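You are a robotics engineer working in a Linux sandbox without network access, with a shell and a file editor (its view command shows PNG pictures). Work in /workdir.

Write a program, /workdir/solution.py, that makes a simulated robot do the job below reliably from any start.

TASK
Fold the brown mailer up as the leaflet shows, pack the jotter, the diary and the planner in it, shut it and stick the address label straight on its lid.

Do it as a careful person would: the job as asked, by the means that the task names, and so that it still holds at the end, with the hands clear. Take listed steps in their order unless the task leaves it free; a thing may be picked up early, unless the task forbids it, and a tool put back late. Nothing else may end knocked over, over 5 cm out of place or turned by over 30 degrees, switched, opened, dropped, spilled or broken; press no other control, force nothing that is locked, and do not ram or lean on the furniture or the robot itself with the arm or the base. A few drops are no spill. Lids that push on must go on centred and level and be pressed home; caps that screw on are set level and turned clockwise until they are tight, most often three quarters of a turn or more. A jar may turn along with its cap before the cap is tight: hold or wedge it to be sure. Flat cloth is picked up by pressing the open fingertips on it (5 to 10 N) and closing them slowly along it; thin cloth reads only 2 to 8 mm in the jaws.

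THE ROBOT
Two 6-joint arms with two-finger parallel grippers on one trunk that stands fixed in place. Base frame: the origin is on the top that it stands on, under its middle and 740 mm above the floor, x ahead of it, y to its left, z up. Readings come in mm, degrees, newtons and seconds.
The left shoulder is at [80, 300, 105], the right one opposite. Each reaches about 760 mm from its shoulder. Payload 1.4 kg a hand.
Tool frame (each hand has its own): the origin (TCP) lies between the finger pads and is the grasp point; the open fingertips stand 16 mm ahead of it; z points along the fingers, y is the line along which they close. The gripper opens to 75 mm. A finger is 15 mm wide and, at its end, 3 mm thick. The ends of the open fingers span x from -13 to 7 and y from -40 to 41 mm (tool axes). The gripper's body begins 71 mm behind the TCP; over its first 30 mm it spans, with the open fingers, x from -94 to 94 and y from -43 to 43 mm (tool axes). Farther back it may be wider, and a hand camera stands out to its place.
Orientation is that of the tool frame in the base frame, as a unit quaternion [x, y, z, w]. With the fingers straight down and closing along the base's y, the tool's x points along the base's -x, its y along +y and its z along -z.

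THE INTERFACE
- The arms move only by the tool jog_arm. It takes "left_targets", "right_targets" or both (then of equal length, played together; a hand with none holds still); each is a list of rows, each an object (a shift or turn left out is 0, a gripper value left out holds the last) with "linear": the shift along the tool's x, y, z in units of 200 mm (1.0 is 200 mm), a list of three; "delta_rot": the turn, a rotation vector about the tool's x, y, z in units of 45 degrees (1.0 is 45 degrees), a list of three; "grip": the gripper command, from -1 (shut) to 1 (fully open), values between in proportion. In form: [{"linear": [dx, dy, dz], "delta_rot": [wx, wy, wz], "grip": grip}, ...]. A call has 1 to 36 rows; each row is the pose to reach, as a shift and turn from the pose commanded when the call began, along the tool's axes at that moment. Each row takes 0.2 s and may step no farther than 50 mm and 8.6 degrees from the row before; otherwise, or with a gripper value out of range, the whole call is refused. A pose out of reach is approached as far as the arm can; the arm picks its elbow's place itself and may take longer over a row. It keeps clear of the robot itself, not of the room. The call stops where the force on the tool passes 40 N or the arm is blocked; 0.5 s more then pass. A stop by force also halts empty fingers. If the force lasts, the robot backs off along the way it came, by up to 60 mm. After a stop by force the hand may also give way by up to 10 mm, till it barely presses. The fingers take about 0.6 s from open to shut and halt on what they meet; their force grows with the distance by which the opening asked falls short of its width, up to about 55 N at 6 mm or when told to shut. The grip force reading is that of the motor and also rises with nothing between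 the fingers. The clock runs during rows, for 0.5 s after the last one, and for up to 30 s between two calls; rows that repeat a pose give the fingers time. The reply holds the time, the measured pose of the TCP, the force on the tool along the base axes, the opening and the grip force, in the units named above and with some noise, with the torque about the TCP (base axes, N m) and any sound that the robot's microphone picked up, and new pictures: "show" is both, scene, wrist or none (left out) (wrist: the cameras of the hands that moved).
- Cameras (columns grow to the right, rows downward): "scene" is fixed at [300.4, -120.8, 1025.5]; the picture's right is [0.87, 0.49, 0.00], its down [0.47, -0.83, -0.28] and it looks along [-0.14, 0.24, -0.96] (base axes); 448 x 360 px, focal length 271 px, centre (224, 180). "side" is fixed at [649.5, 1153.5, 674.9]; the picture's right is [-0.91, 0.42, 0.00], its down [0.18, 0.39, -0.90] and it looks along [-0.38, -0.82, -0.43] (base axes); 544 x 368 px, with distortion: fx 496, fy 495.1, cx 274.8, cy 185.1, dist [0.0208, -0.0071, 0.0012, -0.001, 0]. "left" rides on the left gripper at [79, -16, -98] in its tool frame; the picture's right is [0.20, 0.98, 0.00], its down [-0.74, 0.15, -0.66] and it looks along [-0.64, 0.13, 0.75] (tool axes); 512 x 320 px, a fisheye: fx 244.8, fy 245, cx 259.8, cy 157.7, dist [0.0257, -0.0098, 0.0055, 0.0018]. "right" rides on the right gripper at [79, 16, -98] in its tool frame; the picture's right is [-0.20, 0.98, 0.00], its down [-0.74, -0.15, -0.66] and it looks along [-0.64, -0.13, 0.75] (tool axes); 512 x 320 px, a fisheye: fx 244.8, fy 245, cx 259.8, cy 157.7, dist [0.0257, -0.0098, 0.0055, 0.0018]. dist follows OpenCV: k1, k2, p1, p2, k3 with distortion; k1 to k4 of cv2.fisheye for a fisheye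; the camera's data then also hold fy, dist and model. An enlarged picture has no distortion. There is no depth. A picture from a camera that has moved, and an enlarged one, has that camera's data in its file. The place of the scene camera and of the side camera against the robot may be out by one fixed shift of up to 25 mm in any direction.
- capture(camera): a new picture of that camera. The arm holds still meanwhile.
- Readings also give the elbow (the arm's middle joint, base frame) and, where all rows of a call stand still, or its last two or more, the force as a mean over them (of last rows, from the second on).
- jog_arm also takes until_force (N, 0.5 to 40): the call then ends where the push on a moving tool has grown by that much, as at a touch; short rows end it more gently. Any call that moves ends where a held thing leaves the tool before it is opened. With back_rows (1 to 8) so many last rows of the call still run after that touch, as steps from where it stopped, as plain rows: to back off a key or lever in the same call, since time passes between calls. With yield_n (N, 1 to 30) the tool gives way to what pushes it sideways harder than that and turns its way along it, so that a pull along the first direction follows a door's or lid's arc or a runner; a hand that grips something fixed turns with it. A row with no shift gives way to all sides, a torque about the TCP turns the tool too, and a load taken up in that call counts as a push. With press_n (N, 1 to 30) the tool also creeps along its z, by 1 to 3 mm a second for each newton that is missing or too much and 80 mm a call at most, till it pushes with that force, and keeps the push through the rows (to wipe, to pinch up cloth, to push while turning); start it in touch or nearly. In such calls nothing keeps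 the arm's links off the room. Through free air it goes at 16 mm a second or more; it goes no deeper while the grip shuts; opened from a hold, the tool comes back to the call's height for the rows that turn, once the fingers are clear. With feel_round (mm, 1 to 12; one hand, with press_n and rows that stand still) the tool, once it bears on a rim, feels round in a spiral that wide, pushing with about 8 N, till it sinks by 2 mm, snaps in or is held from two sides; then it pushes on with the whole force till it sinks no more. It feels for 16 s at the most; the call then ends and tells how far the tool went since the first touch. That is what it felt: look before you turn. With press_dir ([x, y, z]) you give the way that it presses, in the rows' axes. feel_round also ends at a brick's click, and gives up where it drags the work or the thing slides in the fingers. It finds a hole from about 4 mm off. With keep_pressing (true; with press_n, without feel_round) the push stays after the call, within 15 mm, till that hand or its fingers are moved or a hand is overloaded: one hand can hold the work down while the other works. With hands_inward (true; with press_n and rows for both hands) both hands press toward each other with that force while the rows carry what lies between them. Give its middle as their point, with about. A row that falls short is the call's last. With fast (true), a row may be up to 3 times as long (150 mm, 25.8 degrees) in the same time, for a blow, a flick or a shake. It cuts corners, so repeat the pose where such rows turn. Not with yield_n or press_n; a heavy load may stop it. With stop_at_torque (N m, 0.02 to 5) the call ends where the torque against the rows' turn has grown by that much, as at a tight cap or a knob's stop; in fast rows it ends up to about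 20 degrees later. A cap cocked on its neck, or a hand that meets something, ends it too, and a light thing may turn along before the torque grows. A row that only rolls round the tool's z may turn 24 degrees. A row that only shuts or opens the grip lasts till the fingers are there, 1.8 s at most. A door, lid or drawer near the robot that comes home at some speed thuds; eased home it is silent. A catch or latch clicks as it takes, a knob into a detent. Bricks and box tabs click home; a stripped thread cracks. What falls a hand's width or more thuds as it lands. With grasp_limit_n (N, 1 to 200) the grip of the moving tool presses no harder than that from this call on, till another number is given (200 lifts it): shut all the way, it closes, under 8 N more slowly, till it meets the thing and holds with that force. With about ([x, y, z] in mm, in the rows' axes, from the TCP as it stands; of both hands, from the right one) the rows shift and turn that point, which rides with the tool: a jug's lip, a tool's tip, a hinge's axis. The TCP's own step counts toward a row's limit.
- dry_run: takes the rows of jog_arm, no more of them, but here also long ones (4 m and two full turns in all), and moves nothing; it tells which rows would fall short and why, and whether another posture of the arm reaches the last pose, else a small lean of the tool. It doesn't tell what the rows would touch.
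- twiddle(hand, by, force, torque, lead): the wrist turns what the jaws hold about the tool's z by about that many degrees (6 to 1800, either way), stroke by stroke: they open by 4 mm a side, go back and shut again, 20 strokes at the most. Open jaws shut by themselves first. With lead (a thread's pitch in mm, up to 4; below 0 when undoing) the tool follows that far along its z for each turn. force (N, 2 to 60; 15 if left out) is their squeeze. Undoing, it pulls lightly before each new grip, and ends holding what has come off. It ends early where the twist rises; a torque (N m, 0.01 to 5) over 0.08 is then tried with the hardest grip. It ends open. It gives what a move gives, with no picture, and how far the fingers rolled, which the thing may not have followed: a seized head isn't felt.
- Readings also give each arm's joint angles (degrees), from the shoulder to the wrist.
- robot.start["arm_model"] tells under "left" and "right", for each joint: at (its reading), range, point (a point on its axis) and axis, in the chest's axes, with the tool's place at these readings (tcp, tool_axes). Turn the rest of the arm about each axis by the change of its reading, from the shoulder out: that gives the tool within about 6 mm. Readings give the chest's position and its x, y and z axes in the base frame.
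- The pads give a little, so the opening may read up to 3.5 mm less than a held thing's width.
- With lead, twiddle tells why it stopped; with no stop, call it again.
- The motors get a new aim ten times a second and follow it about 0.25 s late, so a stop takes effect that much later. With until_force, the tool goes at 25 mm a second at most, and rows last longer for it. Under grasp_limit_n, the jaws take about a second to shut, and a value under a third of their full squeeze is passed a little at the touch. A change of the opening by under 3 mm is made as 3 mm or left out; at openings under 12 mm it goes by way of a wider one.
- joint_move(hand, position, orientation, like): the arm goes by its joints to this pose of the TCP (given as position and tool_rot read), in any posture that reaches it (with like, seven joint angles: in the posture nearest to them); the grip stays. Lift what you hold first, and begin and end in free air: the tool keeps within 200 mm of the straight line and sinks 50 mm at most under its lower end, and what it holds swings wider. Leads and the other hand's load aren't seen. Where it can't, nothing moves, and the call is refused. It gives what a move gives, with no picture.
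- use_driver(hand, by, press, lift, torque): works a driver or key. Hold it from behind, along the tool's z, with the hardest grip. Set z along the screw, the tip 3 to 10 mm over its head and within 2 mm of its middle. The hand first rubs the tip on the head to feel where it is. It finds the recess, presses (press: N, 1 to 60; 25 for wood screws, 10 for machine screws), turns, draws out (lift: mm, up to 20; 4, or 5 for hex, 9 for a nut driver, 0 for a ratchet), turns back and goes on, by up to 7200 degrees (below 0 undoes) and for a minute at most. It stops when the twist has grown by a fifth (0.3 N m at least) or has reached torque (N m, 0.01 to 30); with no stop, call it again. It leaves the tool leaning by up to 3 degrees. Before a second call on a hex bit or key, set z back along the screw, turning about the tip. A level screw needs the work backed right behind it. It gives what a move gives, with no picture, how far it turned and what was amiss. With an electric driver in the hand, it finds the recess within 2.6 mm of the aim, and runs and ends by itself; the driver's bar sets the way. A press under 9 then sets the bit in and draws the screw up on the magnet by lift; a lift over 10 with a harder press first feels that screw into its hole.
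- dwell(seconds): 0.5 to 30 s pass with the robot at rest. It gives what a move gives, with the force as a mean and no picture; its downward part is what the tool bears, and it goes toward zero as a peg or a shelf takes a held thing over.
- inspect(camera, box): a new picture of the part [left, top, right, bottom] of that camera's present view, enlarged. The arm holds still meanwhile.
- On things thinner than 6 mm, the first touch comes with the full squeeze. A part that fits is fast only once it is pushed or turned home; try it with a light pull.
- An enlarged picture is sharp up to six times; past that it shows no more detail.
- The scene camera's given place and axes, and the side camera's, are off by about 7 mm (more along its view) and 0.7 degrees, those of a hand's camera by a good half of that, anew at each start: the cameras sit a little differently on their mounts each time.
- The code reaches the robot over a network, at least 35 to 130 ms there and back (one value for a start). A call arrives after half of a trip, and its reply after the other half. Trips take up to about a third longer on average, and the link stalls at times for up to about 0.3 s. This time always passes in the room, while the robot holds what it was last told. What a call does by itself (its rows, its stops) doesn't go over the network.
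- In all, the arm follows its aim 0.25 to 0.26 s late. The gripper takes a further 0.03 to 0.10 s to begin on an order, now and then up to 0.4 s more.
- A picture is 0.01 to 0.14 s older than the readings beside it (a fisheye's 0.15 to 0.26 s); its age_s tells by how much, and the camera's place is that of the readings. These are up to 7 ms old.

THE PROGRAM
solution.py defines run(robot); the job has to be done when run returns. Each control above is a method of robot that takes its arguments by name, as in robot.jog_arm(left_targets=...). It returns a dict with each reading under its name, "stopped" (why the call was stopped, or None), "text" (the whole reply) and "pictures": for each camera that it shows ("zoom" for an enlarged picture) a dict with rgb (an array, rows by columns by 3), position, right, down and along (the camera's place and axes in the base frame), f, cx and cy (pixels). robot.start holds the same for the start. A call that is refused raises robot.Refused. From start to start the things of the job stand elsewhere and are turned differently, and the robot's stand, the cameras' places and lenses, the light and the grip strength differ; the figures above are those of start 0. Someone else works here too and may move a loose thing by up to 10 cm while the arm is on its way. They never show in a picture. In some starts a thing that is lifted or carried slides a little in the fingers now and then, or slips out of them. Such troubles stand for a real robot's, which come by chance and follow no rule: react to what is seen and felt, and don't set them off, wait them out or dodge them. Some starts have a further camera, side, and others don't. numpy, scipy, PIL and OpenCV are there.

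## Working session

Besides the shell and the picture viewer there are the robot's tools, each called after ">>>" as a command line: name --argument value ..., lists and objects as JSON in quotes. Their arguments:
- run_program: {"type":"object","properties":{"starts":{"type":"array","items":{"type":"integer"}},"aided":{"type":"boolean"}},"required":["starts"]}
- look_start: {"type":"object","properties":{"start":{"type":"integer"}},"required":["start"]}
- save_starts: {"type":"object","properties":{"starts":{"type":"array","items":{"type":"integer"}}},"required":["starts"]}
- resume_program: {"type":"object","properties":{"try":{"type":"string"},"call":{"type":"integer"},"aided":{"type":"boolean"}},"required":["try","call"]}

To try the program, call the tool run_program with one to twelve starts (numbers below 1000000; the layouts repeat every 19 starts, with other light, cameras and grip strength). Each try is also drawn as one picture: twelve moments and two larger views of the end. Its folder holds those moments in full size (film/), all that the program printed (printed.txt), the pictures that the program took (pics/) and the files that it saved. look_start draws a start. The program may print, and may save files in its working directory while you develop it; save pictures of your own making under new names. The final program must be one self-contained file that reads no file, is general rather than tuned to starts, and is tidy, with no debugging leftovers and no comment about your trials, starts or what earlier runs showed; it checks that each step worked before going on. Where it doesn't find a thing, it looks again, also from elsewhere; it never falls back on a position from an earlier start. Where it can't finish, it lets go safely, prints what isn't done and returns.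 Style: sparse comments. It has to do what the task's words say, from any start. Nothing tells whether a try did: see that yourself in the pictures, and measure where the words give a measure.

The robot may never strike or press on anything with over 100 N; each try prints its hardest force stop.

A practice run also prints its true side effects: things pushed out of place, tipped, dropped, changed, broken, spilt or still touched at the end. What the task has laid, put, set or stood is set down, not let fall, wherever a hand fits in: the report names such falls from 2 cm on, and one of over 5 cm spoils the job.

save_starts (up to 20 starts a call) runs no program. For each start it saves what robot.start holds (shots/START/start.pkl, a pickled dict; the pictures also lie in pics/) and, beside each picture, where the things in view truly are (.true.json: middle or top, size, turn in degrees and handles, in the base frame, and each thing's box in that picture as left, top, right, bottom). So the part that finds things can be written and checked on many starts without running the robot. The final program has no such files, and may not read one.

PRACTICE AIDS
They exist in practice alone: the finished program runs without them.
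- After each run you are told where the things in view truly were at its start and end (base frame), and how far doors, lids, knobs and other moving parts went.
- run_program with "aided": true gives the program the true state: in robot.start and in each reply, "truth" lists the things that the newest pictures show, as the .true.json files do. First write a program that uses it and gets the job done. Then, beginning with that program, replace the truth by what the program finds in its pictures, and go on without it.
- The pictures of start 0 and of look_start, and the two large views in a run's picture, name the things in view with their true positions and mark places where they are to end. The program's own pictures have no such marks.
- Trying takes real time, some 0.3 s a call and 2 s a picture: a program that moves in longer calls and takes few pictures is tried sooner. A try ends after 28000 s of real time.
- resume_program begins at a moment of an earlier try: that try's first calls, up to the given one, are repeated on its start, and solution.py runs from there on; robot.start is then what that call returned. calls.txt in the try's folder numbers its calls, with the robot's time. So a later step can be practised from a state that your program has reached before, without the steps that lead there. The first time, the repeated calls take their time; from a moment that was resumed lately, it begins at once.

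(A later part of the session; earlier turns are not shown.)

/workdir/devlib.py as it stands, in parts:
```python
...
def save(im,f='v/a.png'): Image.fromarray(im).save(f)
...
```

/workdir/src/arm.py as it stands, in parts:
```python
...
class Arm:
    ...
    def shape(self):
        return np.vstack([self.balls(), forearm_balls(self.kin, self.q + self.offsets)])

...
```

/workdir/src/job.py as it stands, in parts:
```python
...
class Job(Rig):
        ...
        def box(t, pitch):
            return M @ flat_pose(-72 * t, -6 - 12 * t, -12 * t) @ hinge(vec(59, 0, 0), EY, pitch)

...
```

```bash
cd /workdir; cat src/arm.py; cat fp.py; grep -n "" runs/092_start195/calls.txt | sed -n 250,340p | cut -c1-260
```

```text
class Trouble(Exception):
    pass


class Arm:
    """Poses are the true ones: the motors' readings, corrected by the offsets that the hand camera has shown."""

    SPEED = vec(1, 1, 1, 0.6, 0.6, 0.4)

    def __init__(self, rig, side):
        self.rig, self.side = rig, side
        self.kin = Kinematics(rig.start['arm_model'][side], np.array(rig.start['chest position']))
        self.offsets, self.place, self.mount = np.zeros(6), np.eye(4), np.eye(4)
        self.load, self.bears = np.zeros((0, 4)), False
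        self.read(rig.start)
        self.told, self.goal = self.shown, self.T

    def read(self, reply):
        s = self.side + '_'
        if s + 'position' in reply:
            self.shown = pose(reply[s + 'position'], Rot.from_quat(reply[s + 'tool_rot']).as_matrix())
            self.q = self.kin.inverse(self.shown)[0]
            self.opening = reply[s + 'opening']

    @property
    def T(self):
        return self.forward(self.q)

    @property
    def lag(self):
        return gap(self.T, self.goal)[0]

    def forward(self, q):
        return self.place @ self.kin.forward(q + self.offsets)

    def solve(self, G):
        """The motors' angles for a pose, and their margin to the limits (below 0: out of reach)."""
        q, stretch = self.kin.inverse(inv(self.place) @ np.asarray(G))
        q = q - self.offsets
        return q, np.minimum(stretch, np.minimum(q - self.kin.lo, self.kin.hi - q).min(-1))

    def balls(self, q=None, opening=None):
        q = self.q if q is None else q
        hand = np.vstack([hand_balls(self.side, self.opening if opening is None else opening), self.load])
        return np.concatenate([moved(self.forward(q), hand), link_balls(self.kin, q + self.offsets)], -2)

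    def shape(self):
        return np.vstack([self.balls(), forearm_balls(self.kin, self.q + self.offsets)])

    def clearance(self, q, solids, opening=None, slim=0, alone=False):
        """The least distance from all else; the upper arm, whose place is well known, may count as slimmer."""
        balls, others = self.balls(q, opening), self.rig.columns[self.other.side]
        balls[..., -16:-10, 3] -= slim
        others = others if alone else np.vstack([self.other.balls(), others])
        hand = moved(self.kin.forward(q), hand_balls(self.side, self.opening if opening is None else opening))
        joints, t = self.kin.skeleton(q)[..., :2, None, :], np.linspace(0, 0.6, 6)[:, None]
        upper = joints[..., 0, :, :] * (1 - t) + joints[..., 1, :, :] * t
        own = solid_gaps(self.rig.feet, np.concatenate([hand, balls[..., :-16, :]], -2)).min(-1)
        hand[..., -1, 3] += 11  # the robot keeps its camera farther from the upper arm
        own = np.minimum(own, ball_gap(hand, np.concatenate([upper, np.where(t, 43, 50) + 0 * upper[..., :1]], -1)))
        return np.minimum(np.minimum(solid_gaps(solids, balls).min(-1), own), ball_gap(balls, others) - 15)

    def follow(self, path, widths=None, hold=0, **how):
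        """Plays a path of true poses."""
        q, margin = self.solve(path)
        if margin.min() < -12:
            raise Trouble(f'out of reach for the {self.side} arm')
        for _ in range(4):
            q[:, 3:] = np.clip(q, self.kin.lo + 3, self.kin.hi - 3)[:, 3:]
            near = self.forward(q)
            near[:, :3, 3] = np.array(path)[:, :3, 3]
            q = self.solve(near)[0]
        todo = list(zip(self.kin.forward(np.clip(q, self.kin.lo + 2.5, self.kin.hi - 2.5)), widths or [None] * len(q)))
        todo += todo[-1:] * hold
        self.goal, misses = path[-1], 0
        while todo:
            todo = [(P, width) for (A, _), (B, width) in zip([(self.told, None)] + todo, todo) for P in stepped([A, B], 48, 8.3)]
            part, back = todo[:36], inv(self.told)
            rows = [{'linear': ((back @ P)[:3, 3] / 200).tolist(), 'delta_rot': (rotvec((back @ P)[:3, :3]) / 45).tolist(),
                     **jaws(width)} for P, width in part]
            reply = self.rig.call('jog_arm', **{self.side + '_targets': rows}, **how)
            why = reply['stopped'] or next((text for key, text in reply.items() if 'out of reach' in key), None)
            if not why:
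                self.told, todo = part[-1][0], todo[36:]
                continue
            if 'broke the call off' in why and misses < 5:
                self.told, todo, misses = self.shown, todo[nearest([P for P, _ in part], self.shown):], misses + 1
                continue
            row = int((re.findall(r'row (\d+)', why) or [1])[0])
            self.told, todo, misses = self.shown, todo[row:], misses + 1
            if 'held thing left' in why and not self.bears:
                continue
            if reply['stopped'] or misses > 5 or np.max(gap(self.shown, part[row - 1][0])) > (15 if todo else 7):
                self.goal = self.T
                raise Trouble(f'the {self.side} arm: {why}')

    def line(self, *goals, step=15, turn=6, width=None, hold=0, **how):
        path = stepped([self.goal, *goals], step, turn)
        self.follow(path, [width] * len(path), hold, **how)

    def back_along(self, path, most=99):
        self.follow(path[nearest(path, self.T)::-1][:most])

    def grip(self, width, hold=0, **how):
        for _ in range(3):
            if not self.rig.call('jog_arm', **{self.side + '_targets': [jaws(width)] * (1 + hold)}, **how)['stopped']:
                break
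            self.told, self.goal = self.shown, self.T
        return self.opening

    def settle(self, within=1.5, times=3):
        for _ in range(times):
            d, a = gap(self.T, self.goal)
            if d < within and a < within:
                break
            self.told = self.shown
            self.follow([self.goal], hold=1)

    def route(self, q0, q1, solids, opening, berth):
        """A way through joint space that keeps its distance, by two trees grown toward each other."""
        ends = np.array([q0, q1])
        room = self.clearance(ends, solids, opening, 0.8 * berth) - 1

        def length(a, b):
            return np.linalg.norm((a - b) * self.SPEED, axis=-1)

        def free(a, b):
            q = np.linspace(a, b, 2 + int(length(a, b) / 1.5))
            need = np.minimum(berth, (room + 0.8 * np.maximum(length(q[:, None], ends) - 2, 0)).min(-1))
            bad = self.clearance(q, solids, opening, 0.8 * berth) < need
            return q[:bad.argmax()] if bad.any() else q, not bad.any()

        way = [q0, q1] if free(q0, q1)[1] else None
        trees, random = ([[q0]], [[q1]]), self.rig.random
        for i in range(250):
            if way:
                break
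            target = q0 + random.random() * (q1 - q0) + random.normal(size=6) * (8 + i / 10) / self.SPEED
            target = np.clip(target, self.kin.lo + 5, self.kin.hi - 5)
            branches = []
            for tree in trees[::1 if i % 2 else -1]:
                branch = tree[length(np.array([b[-1] for b in tree]), target).argmin()]
                part, reached = free(branch[-1], target)
                if len(part) < 3 and not reached:
                    break
                target = part[-1]
                tree.append(branch + [target])
                branches.append(tree[-1])
            if len(branches) == 2 and reached:
                way = trees[0][-1] + trees[1][-1][-2::-1]
        if not way:
            return self.route(q0, q1, solids, opening, berth - 11) if berth > 11 else None
        for _ in range(3 if len(way) > 2 else 0):
            fine = np.vstack([np.linspace(a, b, 3, endpoint=False) for a, b in zip(way, way[1:])] + [way[-1]])[::-1]
            way, i = [fine[0]], 0
            while i < len(fine) - 1:
                i = next((j for j in range(len(fine) - 1, i + 1, -1) if free(fine[i], fine[j])[1]), i + 1)
                way.append(fine[i])
        return way if np.allclose(way[0], q0) else way[::-1]

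    def travel(self, G, width=None):
        q1, margin = self.solve(G)
        if margin < 0:
            raise Trouble(f'out of reach for the {self.side} arm')
        if width is not None and abs(width - self.opening) > 4:
            if width > self.opening and self.clearance(self.q, self.rig.feet, width, alone=True) < 0:
                self.travel(G)  # too near the robot itself to open here
            self.grip(width)
        for berth in (25, 25, 38):
            self.told = self.shown
            way = self.route(self.q, q1, self.rig.solids(), self.opening, berth)
            if not way:
                continue
            path = [self.T]
            for a, b in zip(way, way[1:]):
                n = 2 + int(np.abs((b - a) * self.SPEED).max() / 2.5)
                path += list(self.forward(a + (b - a) * np.sin(np.linspace(0, math.pi / 2, n)[1:, None]) ** 2))
            try:
                self.follow(path[1:])
                return self.settle(2.5, 2)
            except Trouble:
                self.back_along(path, 12)
        raise Trouble(f'no free way for the {self.side} arm')

    def eased(self, G, margin=7):
        """The pose, leaned outward about the TCP as far as the wrist needs."""
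        for _ in range(3):
            over = self.solve(G)[0][3] - self.kin.hi[3] + margin
            if over > 0:
                across = unit(np.cross(G[:3, 3] - self.kin.foot, EZ))
                G = pose(G[:3, 3], rot(across, 0.8 * over) @ G[:3, :3])
        return G

    def withdraw(self, distance=50, width=None):
        self.line(self.eased(self.goal @ pose((0, 0, -distance))), width=width)


def jaws(width):
    return {} if width is None else {'grip': float(np.clip(width / 37.5 - 1, -1, 1))}


def nearest(path, T):
    return int(np.argmin([sum(gap(P, T)) for P in path]))


def stepped(poses, step, turn):
    path = []
    for A, B in zip(poses, poses[1:]):
        d, a = gap(A, B)
        n = max(1, math.ceil(d / step), math.ceil(a / turn))
        path += [blend(A, B, (i + 1) / n) for i in range(n)]
    return path


class Rig:
    def __init__(self, robot):
        self.robot, self.start, self.random, self.heard = robot, robot.start, np.random.default_rng(0), ''
        self.left, self.right = self.arms = Arm(self, 'left'), Arm(self, 'right')
        self.left.other, self.right.other = self.right, self.left
        self.columns = {a.side: np.array([(*a.kin.foot[:2], z, 60) for z in (20, 60, 100)]) for a in self.arms}
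        self.feet = [block(pose(a.kin.foot), (-37, 37), (-105, 105), 0, 64) for a in self.arms]

    def call(self, name, **arguments):
        try:
            reply = getattr(self.robot, name)(**arguments)
        except self.robot.Refused as refusal:
            reply = {**self.robot.dwell(seconds=0.5), 'stopped': str(refusal)}
        self.heard += reply.get('heard') or ''
        for arm in self.arms:
            arm.read(reply)
            if f'({arm.side} hand)' in (reply.get('stopped') or ''):
                arm.told = arm.shown
        return reply
"""fp.py RUN from to [cols] [width]: the pictures of a final run between these calls"""
import sys,glob,os
import numpy as np,cv2
from PIL import Image
d='/workdir/runs/'+sys.argv[1]; a,b=int(sys.argv[2]),int(sys.argv[3]); cols=int(sys.argv[4]) if len(sys.argv)>4 else 4; W=int(sys.argv[5]) if len(sys.argv)>5 else 320
calls=[l.split() for l in open(d+'/calls.txt') if l[0].isdigit()]
fs=sorted([f for f in glob.glob(d+'/pics/*.png') if not os.path.basename(f).startswith('000')],key=lambda z:int(os.path.basename(z).split('_')[0]))
cs=[c for c in calls if c[3] in('inspect','capture')]
ims=[]
for c,f in zip(cs,fs[len(fs)-len(cs):]):
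    if a<=int(c[0])<=b:
        im=np.array(Image.open(f).convert('RGB')); im=cv2.resize(im,(W,int(W*im.shape[0]/im.shape[1])),interpolation=cv2.INTER_AREA)
        cv2.putText(im,f'{c[0]} {c[1]}',(4,14),0,0.45,(255,255,0),1); ims.append(im)
h=max(i.shape[0] for i in ims); out=np.zeros((h*((len(ims)+cols-1)//cols),W*cols,3),'u1')
for k,i in enumerate(ims): out[k//cols*h:k//cols*h+i.shape[0],k%cols*W:k%cols*W+W]=i
Image.fromarray(out).save('/workdir/v/a.png'); print(len(ims),out.shape)
250:250 683.5 s jog_arm
251:251 684.6 s jog_arm
252:252 687.7 s jog_arm
253:253 690.2 s jog_arm
254:254 696.9 s jog_arm
255:255 697.8 s jog_arm
256:256 699.0 s jog_arm
257:257 699.8 s jog_arm
258:258 700.9 s jog_arm
259:259 701.8 s jog_arm
260:260 703.5 s jog_arm
261:261 704.3 s jog_arm
262:262 705.8 s jog_arm
263:263 708.4 s jog_arm
264:264 709.5 s jog_arm
265:265 713.5 s jog_arm
266:266 714.6 s jog_arm
267:267 716.1 s jog_arm
268:268 718.7 s jog_arm
269:269 719.8 s jog_arm
270:270 722.0 s jog_arm
271:271 723.0 s jog_arm
272:272 724.5 s jog_arm
273:273 727.2 s jog_arm
274:274 728.2 s jog_arm
275:275 732.4 s jog_arm
276:276 733.5 s jog_arm
277:277 734.9 s jog_arm
278:278 737.6 s jog_arm
279:279 738.7 s jog_arm
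280:280 740.1 s jog_arm
281:281 741.4 s jog_arm
282:282 748.1 s jog_arm
283:283 748.3 s inspect
284:284 748.8 s inspect
285:285 749.3 s inspect
286:286 749.8 s inspect
287:287 750.2 s inspect
288:288 751.6 s jog_arm
289:289 759.5 s jog_arm
290:290 760.3 s jog_arm
291:291 763.4 s jog_arm
292:292 766.0 s jog_arm
293:293 773.2 s jog_arm
294:294 774.3 s jog_arm
295:295 775.8 s jog_arm
296:296 778.4 s jog_arm
297:297 779.5 s jog_arm
298:298 781.0 s jog_arm
299:299 782.0 s jog_arm
300:300 783.5 s jog_arm
301:301 786.1 s jog_arm
302:302 787.2 s jog_arm
303:303 789.4 s jog_arm
304:304 790.5 s jog_arm
305:305 792.0 s jog_arm
306:306 794.6 s jog_arm
307:307 795.7 s jog_arm
308:308 797.3 s jog_arm
309:309 798.4 s jog_arm
310:310 799.8 s jog_arm
311:311 802.5 s jog_arm
312:312 803.5 s jog_arm
313:313 807.6 s jog_arm
314:314 808.6 s jog_arm
315:315 810.1 s jog_arm
316:316 812.8 s jog_arm
317:317 813.8 s jog_arm
318:318 816.1 s jog_arm
319:319 817.1 s jog_arm
320:320 818.6 s jog_arm
321:321 821.3 s jog_arm
322:322 822.3 s jog_arm
323:323 826.4 s jog_arm
324:324 827.4 s jog_arm
325:325 828.9 s jog_arm
326:326 831.6 s jog_arm
327:327 832.7 s jog_arm
328:328 833.8 s jog_arm
329:329 835.0 s jog_arm
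330:330 842.2 s jog_arm
331:331 843.2 s jog_arm
332:332 844.5 s jog_arm
333:333 851.2 s jog_arm
334:334 852.3 s jog_arm
```

```bash
cd /workdir; sed -n 395,470p runs/092_start203/calls.txt | cut -c1-260; ls runs/092_start203 runs/092_start203/pics | tail -40
```

```text
395 1093.2 s jog_arm
396 1097.6 s jog_arm
397 1103.3 s jog_arm
398 1108.9 s jog_arm
399 1134.5 s dwell
400 1137.5 s jog_arm
401 1139.2 s jog_arm
402 1147.3 s jog_arm
403 1149.1 s jog_arm
404 1150.1 s jog_arm
405 1151.6 s jog_arm
406 1157.1 s jog_arm
407 1158.1 s jog_arm
408 1158.2 s inspect
409 1159.7 s jog_arm
410 1168.0 s jog_arm
411 1172.0 s jog_arm
412 1172.2 s inspect
413 1173.7 s jog_arm
414 1178.0 s jog_arm
415 1181.1 s jog_arm
416 1184.7 s jog_arm
417 1187.2 s jog_arm
418 1188.2 s jog_arm
419 1189.5 s jog_arm
420 1190.5 s jog_arm
421 1192.8 s jog_arm
422 1194.0 s jog_arm
423 1199.5 s jog_arm
424 1200.6 s jog_arm
425 1200.7 s inspect
426 1201.0 s inspect
427 1201.4 s inspect
428 1202.6 s jog_arm
429 1210.7 s jog_arm
430 1213.5 s jog_arm
431 1213.7 s inspect
432 1215.3 s jog_arm
433 1219.5 s jog_arm
434 1225.1 s jog_arm
435 1227.1 s jog_arm
436 1227.9 s jog_arm
437 1229.2 s jog_arm
438 1230.3 s jog_arm
439 1231.3 s jog_arm
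440 1233.6 s jog_arm
441 1234.9 s jog_arm
442 1240.0 s jog_arm
443 1240.1 s inspect
444 1240.4 s inspect
445 1240.8 s inspect
446 1242.0 s jog_arm
447 1250.4 s jog_arm
448 1253.0 s jog_arm
449 1254.0 s jog_arm
450 1254.2 s inspect
451 1256.0 s jog_arm
452 1260.2 s jog_arm
453 1265.9 s jog_arm
454 1268.4 s jog_arm
455 1269.2 s jog_arm
456 1270.5 s jog_arm
457 1271.5 s jog_arm
458 1273.3 s jog_arm
459 1274.6 s jog_arm
460 1280.5 s jog_arm
461 1281.5 s jog_arm
377_zoom.json
377_zoom.png
383_zoom.json
383_zoom.png
384_zoom.json
384_zoom.png
385_zoom.json
385_zoom.png
390_zoom.json
390_zoom.png
397_zoom.json
397_zoom.png
413_zoom.json
413_zoom.png
417_zoom.json
417_zoom.png
423_zoom.json
423_zoom.png
439_zoom.json
439_zoom.png
458_zoom.json
458_zoom.png
462_zoom.json
462_zoom.png
476_zoom.json
476_zoom.png
477_zoom.json
477_zoom.png
478_zoom.json
478_zoom.png
482_zoom.json
482_zoom.png
494_zoom.json
494_zoom.png
495_zoom.json
495_zoom.png
496_zoom.json
496_zoom.png
501_zoom.json
501_zoom.png
```

```bash
cd /workdir; python3 fp.py 092_start203 330 461 5 300; cp v/a.png v/b.png; python3 fp.py 092_start195 170 334 5 300; cat mk.py; cat lg.sh
```

```text
20 (964, 1500, 3)
14 (723, 1500, 3)
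"""mk.py [end] | mk.py run begin [end] : dev build"""
import sys,pickle,base64,glob,py_compile
a=[x for x in sys.argv[1:] if not x.endswith('.py')]; extra=''.join('\n\n'+open(x).read() for x in sys.argv[1:] if x.endswith('.py'))
head='RESUME=FIRST=None; OFFSET=BEGIN=0; END=%d\n'%(int(a[0]) if len(a)==1 else 99)
if len(a)>=2:
    d=(glob.glob(f'runs/{a[0]}') or sorted(glob.glob(f'runs/{a[0]}*')))[-1]; saved,first,_=pickle.load(open(d+'/ck.pkl','rb')); n,state=saved[int(a[1])]
    head=f'RESUME={base64.b64encode(state)!r}\nFIRST={base64.b64encode(pickle.dumps(first))!r}\nOFFSET={n}; BEGIN={a[1]}; END={a[2] if len(a)>2 else 99}\n'
    print('try',d[5:],'call',n)
open('solution.py','w').write(head+'\n\n'.join(open(f'src/{f}.py').read() for f in 'base kin solids mailer camera fit match arm eyes job dev dev2'.split())+extra)
py_compile.compile('solution.py',doraise=True)
#!/bin/bash
# lg.sh run [from-stage] [to-stage]; A=x shows all calls
cd /workdir; for d in $(ls -d runs/${1} 2>/dev/null || ls -d runs/${1}*); do echo $d; sed -n "/stage ${2:-[0-9]*} /,/stage ${3:-999} /p" $d/log.txt | grep -v "^\[[0-9]*\] [${A:-lr}] " | grep -v "^ *\^\|^  File\|^    " | sed -E "s/look [0-9]+ was.* is /look /; s/[fb]e\+=-[0-9]+ //g; s/(fe|be|o)[+-]=(89|90) ?//g; s/(t|i)[+-]=(8[0-3]|9[6-9]) //g; s/hand out of re//; s/the arm would meet/MEET/; s/([0-9]\.[0-9][0-9])[0-9]+/\1/g; s/ t-?0,-?0//g; s/#+ //" | grep -v "${X:-ZZZ}" | cut -c1-${W:-170} | head -${N:-70}; done
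```

View /workdir/v/b.png

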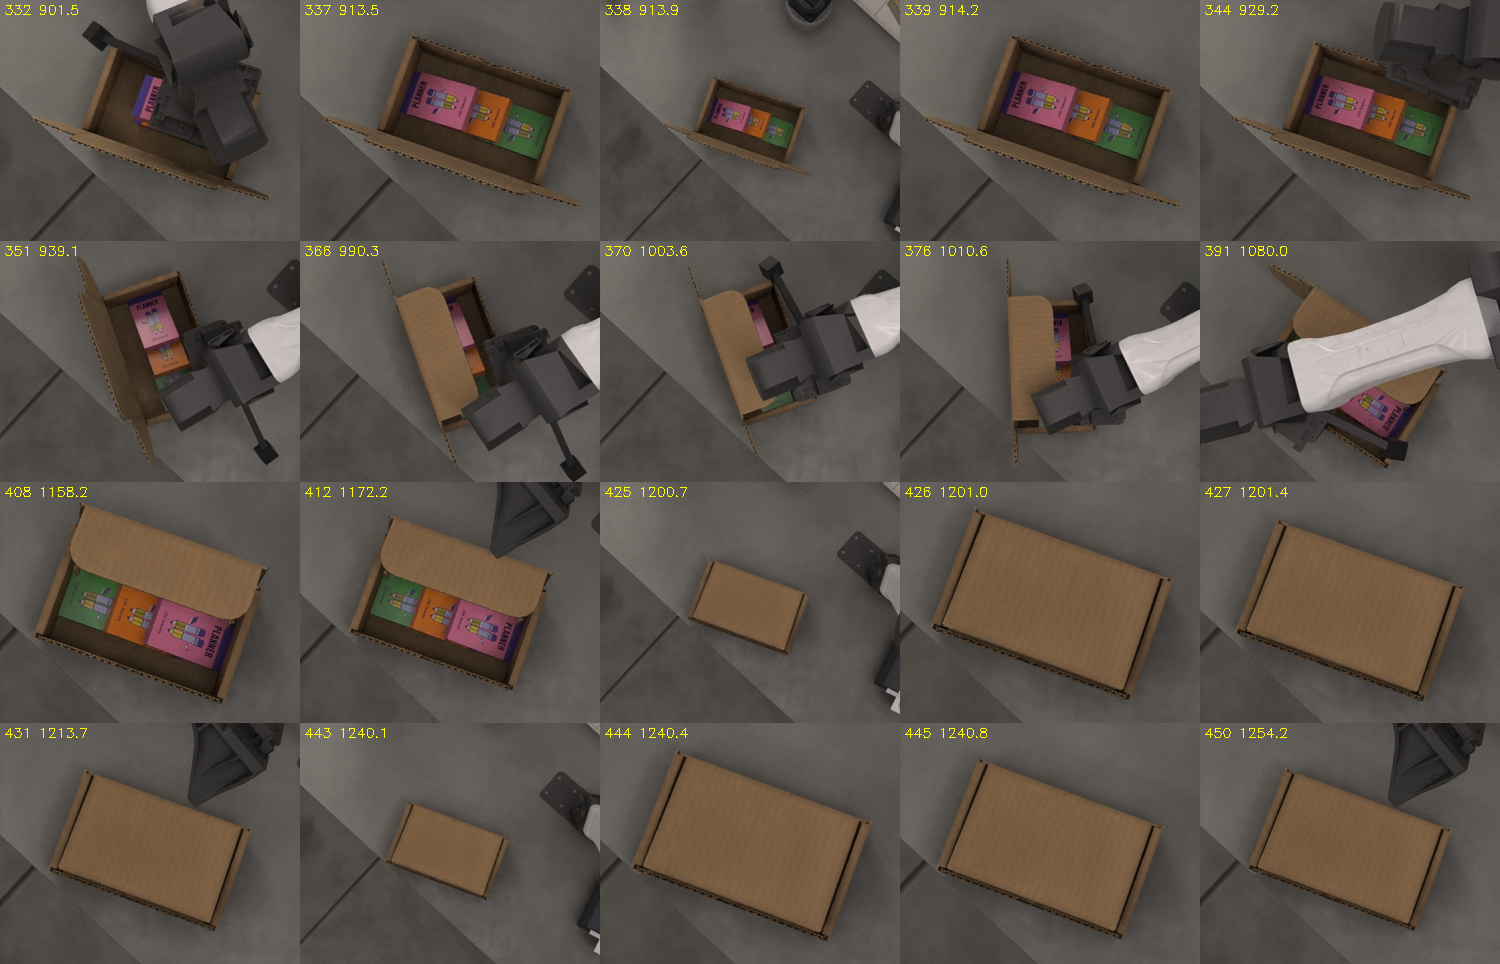

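View /workdir/v/a.png

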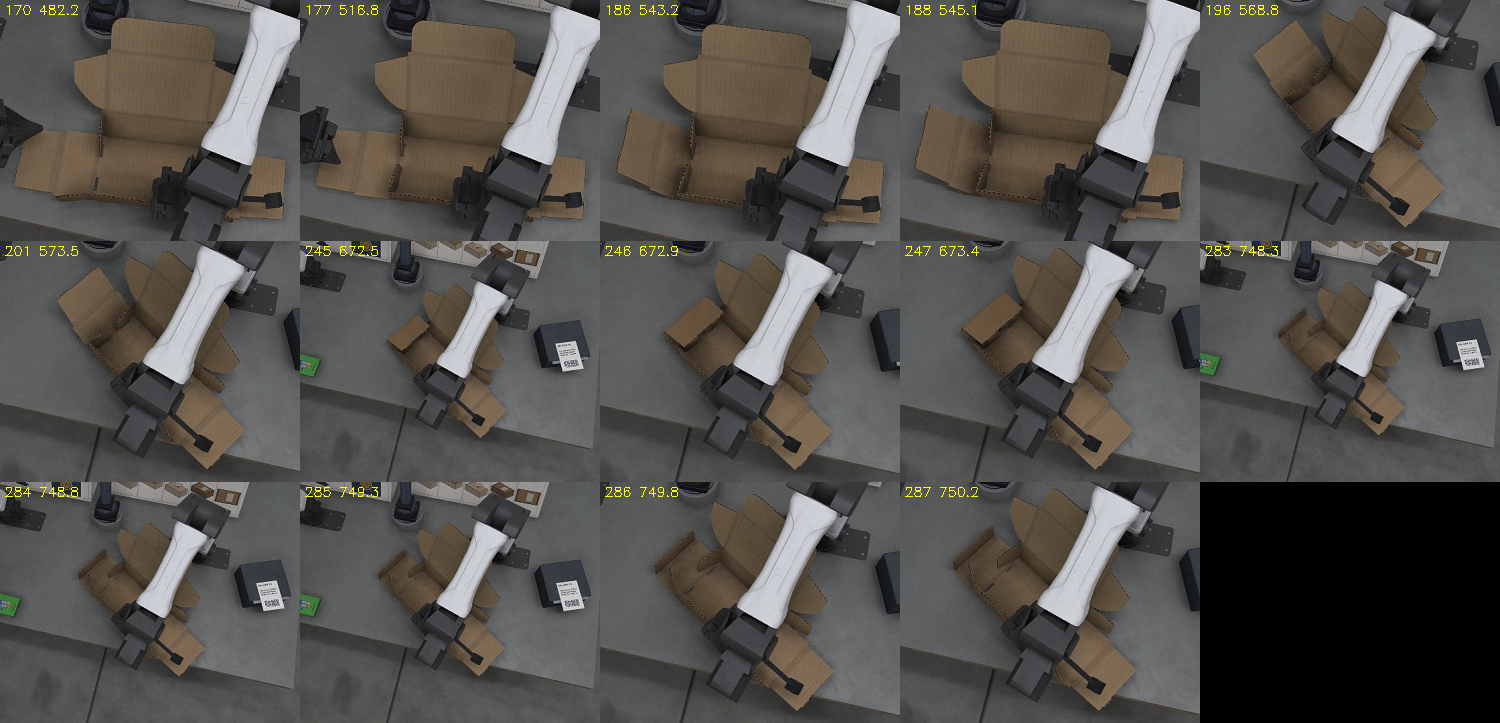

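```bash
cd /workdir; sed -n 186,248p runs/092_start195/calls.txt | awk '{printf "%s:%s:%s  ",$1,$2,substr($4,1,3)}'; echo; python3 fp.py 092_start203 285 339 5 300; cat src/dev2.py; cat src/dev.py; ls runs/092_start195
```

```text
186:543.2:ins  187:545.0:jog  188:545.1:ins  189:551.5:jog  190:555.8:jog  191:557.9:jog  192:563.5:jog  193:564.6:jog  194:567.6:jog  195:568.7:jog  196:568.8:ins  197:570.2:jog  198:571.5:jog  199:572.5:jog  200:573.4:jog  201:573.5:ins  202:583.2:jog  203:585.2:jog  204:588.3:jog  205:590.9:jog  206:598.8:jog  207:599.8:jog  208:601.3:jog  209:603.9:jog  210:605.1:jog  211:607.2:jog  212:608.2:jog  213:609.7:jog  214:612.4:jog  215:613.4:jog  216:616.4:jog  217:617.4:jog  218:618.9:jog  219:621.5:jog  220:622.6:jog  221:624.1:jog  222:625.7:jog  223:627.1:jog  224:630.3:jog  225:631.4:jog  226:636.0:jog  227:636.9:jog  228:638.4:jog  229:641.0:jog  230:642.2:jog  231:644.6:jog  232:645.6:jog  233:647.1:jog  234:649.8:jog  235:650.8:jog  236:655.1:jog  237:655.9:jog  238:657.4:jog  239:660.5:jog  240:661.6:jog  241:662.7:jog  242:663.9:jog  243:671.2:jog  244:672.3:jog  245:672.5:ins  246:672.9:ins  247:673.4:ins  248:674.8:jog  
16 (964, 1500, 3)
import base64, traceback
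TRUE_NAMES = {'front wall': 'front', 'back wall': 'back', 'lid': 'lid', 'tuck': 'tuck', 'lid tuck': 'tuck', 'tuck flap': 'tuck'}
for _w, _s in (('right', '+'), ('left', '-')):
    for _a, _b in (('front ear', 'front ear'), ('back ear', 'back ear'), ('outer wall', 'outer'), ('wall top', 'top'), ('inner wall', 'inner'), ('lid wing', 'wing')):
        TRUE_NAMES[f'{_w} {_a}'] = _b + _s


def true_state(truth, M0, folds0):
    folds, lines, centre, yaw = dict(folds0), [], None, None
    for t in truth:
        n = t['name']
        if n == 'brown mailer':
            centre, yaw = np.array(t['centre']), t['yaw'] - 90
        elif n.startswith('brown mailer') and 'now' in t:
            k = TRUE_NAMES.get(n[13:]) or ('tuck' if 'tuck' in n else 'lid')
            folds[k] = t['now']
            lines.append((k, np.array(t['pivot']), np.array(t['axis'])))

    seen = [l[0] for l in lines]
    hidden = sorted({PANELS[k][0] for k in seen} | {PANELS[PANELS[k][0]][0] for k in seen if PANELS[k][0] != 'base'} - {'base'})
    hidden = [k for k in hidden if k not in seen and k != 'base']
    start = np.array([folds.get(k, 0.0) for k in hidden])

    def make(p):
        folds.update(zip(hidden, start + p[6:]))
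        return pose(p[:3], from_rotvec(p[3:6]) @ M0[:3, :3])

    def errors(p):
        M = make(p)
        P = panel_poses(M, folds)
        out = [0.01 * (p[:3] - M0[:3, 3]), 0.01 * p[3:6], 0.03 * p[6:]]
        if centre is not None:
            out.append(apply(M, (0, 0, 1.5)) - centre)
        for k, pivot, axis in lines:
            parent, point, a, _ = PANELS[k]
            a = P[parent][:3, :3] @ a
            out += [np.cross(apply(P[parent], (*point, 1.5)) - pivot, a), 80 * (a - axis)]
        return np.concatenate(out)
    fit = least_squares(errors, np.r_[M0[:3, 3], np.full(3 + len(hidden), 0.01)], loss='soft_l1')
    return make(fit.x), folds, seen + hidden



def brief(folds, names=None):
    return ' '.join(f"{''.join(w[0] for w in k.split())}{k[-1] if k[-1] in '+-' else ''}={v:.0f}".replace('t=', 'tk=') for k, v in folds.items() if abs(v) > 2 and (names is None or k in names))


def where(M):
    tilt = rotvec(level(M)[:3, :3].T @ M[:3, :3])
    return f'({M[0, 3]:.0f},{M[1, 3]:.0f},{M[2, 3]:.0f}) {wrap(yaw_of(M)):.0f} t{tilt[0]:.0f},{tilt[1]:.0f}'


class DevJob(Job):
    def __init__(self, robot):
        self.say, self.shots, self.gauge = robot.say, [], np.eye(4)
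        super().__init__(robot)

    def note(self, *a):
        self.say('#', *a)

    def call(self, name, **kw):
        r = super().call(name, **kw)
        if r.get('truth'):
            self.truth = r['truth']
        if name in ('jog_arm', 'joint_move'):
            extra = {k[:20]: str(v)[:90] for k, v in r.items() if not k.startswith(('left_', 'right_', 'stops so', 'stopped in', 'chest', 'text', 'truth', 'pictures', 'clock', 'left joints', 'right joints')) and v}
            for h in self.arms:
                if h.side + '_targets' in kw or kw.get('hand') == h.side:
                    self.say('!' if extra else h.side[0], r['clock'], np.round(h.T[:3, 3]).astype(int), 'e', np.round(h.T[:3, 3] - h.goal[:3, 3]).astype(int), round(gap(h.T, h.goal)[1]), 'F', np.round(r.get(h.side + '_contact_force', (0, 0, 0))).astype(int), 'o', h.opening, extra or '')
        return r

    def thing(self, name):
        return next((t for t in getattr(self, 'truth', ()) if t['name'] == name), None)

    def survey(self):
        super().survey()
        t = self.thing('brown mailer')
        if t:
            self.gauge = self.M @ inv(flat_pose(*t['centre'][:2], t['yaw'] - 90))
        self.note('gauge', where(self.gauge))

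    def book_error(self, name, T):
        t = self.thing(name)
        return t and T is not None and where(inv(self.gauge @ flat_pose(*t['centre'][:2], t['yaw'])) @ T)

    def label_error(self):
        t = self.thing('address label')
        return t and where(inv(self.gauge @ flat_pose(*t['centre'][:2], t['yaw'] - 90, 75)) @ self.label)

    def look(self, *free, **kw):
        before = self.M, dict(self.folds)
        super().look(*free, **kw)
        if not hasattr(self, 'truth') or not self.thing('brown mailer'):
            return self.note('look', self.robot.n + OFFSET + 1, 'is', where(self.M), misfit(self.view, self.M, self.folds) * 100)
        M, folds, names = true_state(self.truth, inv(self.gauge) @ self.M, self.folds)
        M, view = self.gauge @ M, self.view
        off = {k: self.folds.get(k, 0) - folds[k] for k in names if k in self.creases and 'ear' not in k and abs(self.folds.get(k, 0) - folds[k]) > 4}
        self.note('look', self.robot.n + OFFSET + 1, 'was', where(before[0]), 'is', where(M), brief(folds, names), f'| m{misfit(self.view, self.M, self.folds) * 100:.0f} err', where(inv(M) @ self.M), brief(off))
        self.shots.append(dict(n=self.robot.n + OFFSET + 1, stage=self.stage, T=view.T, clear=np.packbits(view.clear > .5), grey=self.eyes.grey['scene'], before=before, M=M, folds=dict(folds), names=names, free=free, tilted=kw.get('tilted'), got=(self.M, dict(self.folds))))

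    KEEP = ('offsets', 'place', 'mount', 'told', 'goal', 'load', 'bears', 'shown', 'q', 'opening')

    def state(self):
        own = {k: v for k, v in self.__dict__.items() if k not in ('robot', 'start', 'left', 'right', 'arms', 'eyes', 'say', 'view', 'shots', 'reply', 'truth', 'feet')}
        return pickle.dumps((own, [{k: getattr(a, k) for k in self.KEEP} for a in self.arms], self.eyes.scene_fix))

    def restore(self, data):
        own, arms, self.eyes.scene_fix = pickle.loads(data)
        self.__dict__.update(own)
        for a, d in zip(self.arms, arms):
            a.__dict__.update(d)


def run(robot):
    rec = Recorder(robot)
    saved, job = {}, None
    if RESUME:
        rec.start = pickle.loads(base64.b64decode(FIRST))
        for p in rec.start['pictures'].values():
            p['rgb'] = cv2.imdecode(p['rgb'], 1)
    try:
        job = DevJob(rec)
        if RESUME:
            job.restore(base64.b64decode(RESUME))
        for i, (step, *args) in enumerate(sum(job.plan().values(), [])):
            if i < BEGIN:
                continue
            saved[i] = (rec.n + OFFSET, job.state())
            if i >= END:
                break
            job.stage = step.__name__ + str([a for a in args if not isinstance(a, Arm)] or '')
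            rec.say('#### stage', i, job.stage, time.strftime('%H:%M:%S'))
            job.attempt(step, *args)
        else:
            saved[i + 1] = (rec.n + OFFSET, job.state())
    except Exception:
        rec.say('#', traceback.format_exc()[-500:], time.strftime('%H:%M:%S'))
        print('EXC')
        for arm in job.arms[::-1]:
            job.free(arm)
    finally:
        first = {k: v for k, v in rec.start.items() if k != 'truth'}
        first['pictures'] = {c: {**p, 'rgb': cv2.imencode('.jpg', np.asarray(p['rgb']))[1]} for c, p in first['pictures'].items()}
        pickle.dump((saved, first, job.shots if job else []), open('ck.pkl', 'wb'))
        rec.close()
import pickle, io, os, time


class Recorder:
    def __init__(self, robot):
        self.r = robot
        self.start = robot.start
        self.Refused = robot.Refused
        self.log = [('start', {}, self.slim(robot.start))]
        self.last = robot.start
        self.n = 0
        self.out = open('log.txt', 'w')

    def slim(self, r):
        r = dict(r)
        if r.get('pictures'):
            r['pictures'] = {c: {k: v for k, v in p.items() if k != 'rgb'} for c, p in r['pictures'].items()}
        return r

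    def __getattr__(self, name):
        def call(**kw):
            self.n += 1
            r = getattr(self.r, name)(**kw)
            self.log.append((name, kw, self.slim(r)))
            self.last = r
            return r
        return call

    def say(self, *a):
        print(f'[{self.n + OFFSET}]', *[np.round(x, 1).tolist() if isinstance(x, np.ndarray) else round(x, 1) if isinstance(x, float) else x for x in a], file=self.out, flush=True)

    def close(self):
        pickle.dump(self.log, open('log.pkl', 'wb'))
        self.out.close()


def short_truth(r):
    out = []
    for t in r.get('truth', []):
        n = t['name']
        if n == 'brown mailer':
            out.insert(0, f"M{[int(v) for v in t['centre']]} yaw{t['yaw']:.0f} tilt{t['tilt']}")
        elif n.startswith('brown mailer') and 'now' in t:
            if abs(t['now']) > 0.6:
                out.append(''.join(w[0] for w in n.split()[2:]).upper() + f"={t['now']:.0f}")
    return ' '.join(out)
calls.txt
film
film.png
pics
printed.txt
solution.py
```

View /workdir/v/a.png

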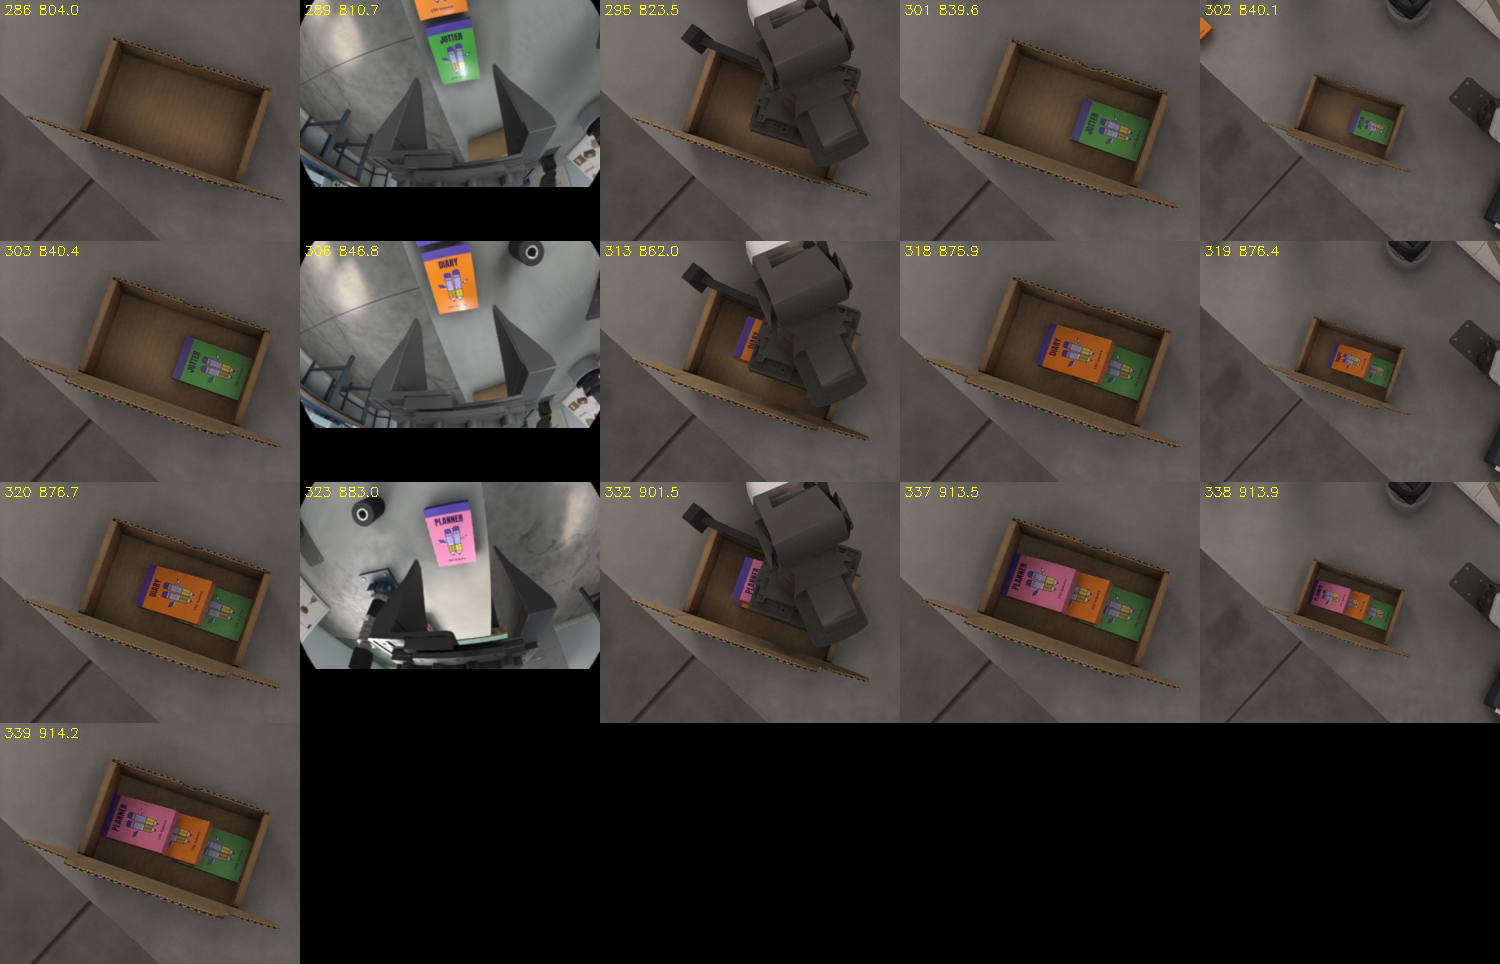

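```bash
cd /workdir; cat > big.py <<'E'
import sys,glob,os
import numpy as np,cv2
from PIL import Image
d='/workdir/runs/'+sys.argv[1]; want=[int(a) for a in sys.argv[3:]]; box=eval(sys.argv[2])
calls=[l.split() for l in open(d+'/calls.txt') if l[0].isdigit()]
fs=sorted([f for f in glob.glob(d+'/pics/*.png') if not os.path.basename(f).startswith('000')],key=lambda z:int(os.path.basename(z).split('_')[0]))
cs=[c for c in calls if c[3] in('inspect','capture')]
ims=[]
for c,f in zip(cs,fs[len(fs)-len(cs):]):
    if int(c[0]) in want:
        im=np.array(Image.open(f).convert('RGB')); h,w=im.shape[:2]; print(f,w,h)
        im=im[int(box[1]*h):int(box[3]*h),int(box[0]*w):int(box[2]*w)]
        im=cv2.resize(im,(500,int(500*im.shape[0]/im.shape[1])),interpolation=cv2.INTER_CUBIC); im=(255*(im/255.)**0.7).astype('u1')
        cv2.putText(im,c[0],(4,14),0,0.45,(255,255,0),1); ims.append(im)
Image.fromarray(np.hstack(ims)).save('/workdir/v/a.png')
E
python3 big.py 092_start195 "(0.1,0,0.7,0.7)" 196 201 247
cat > solution.py <<'E'
def run(robot):
    r = robot.capture(camera='scene')
    for t in r.get('truth', []):
        if 'mailer' in t['name']:
            print(t['name'][13:], t.get('now'), t['centre'], t.get('yaw'), t.get('tilt'))
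    for h in ('left', 'right'):
        print(r[h + '_position'], r[h + '_opening'], r[h + '_contact_force'], r[h + '_grip_force'])
    robot.capture(camera='left')
    robot.capture(camera='right')
E
```

```text
/workdir/runs/092_start195/pics/233_zoom.png 448 360
/workdir/runs/092_start195/pics/239_zoom.png 448 360
/workdir/runs/092_start195/pics/288_zoom.png 448 360
```

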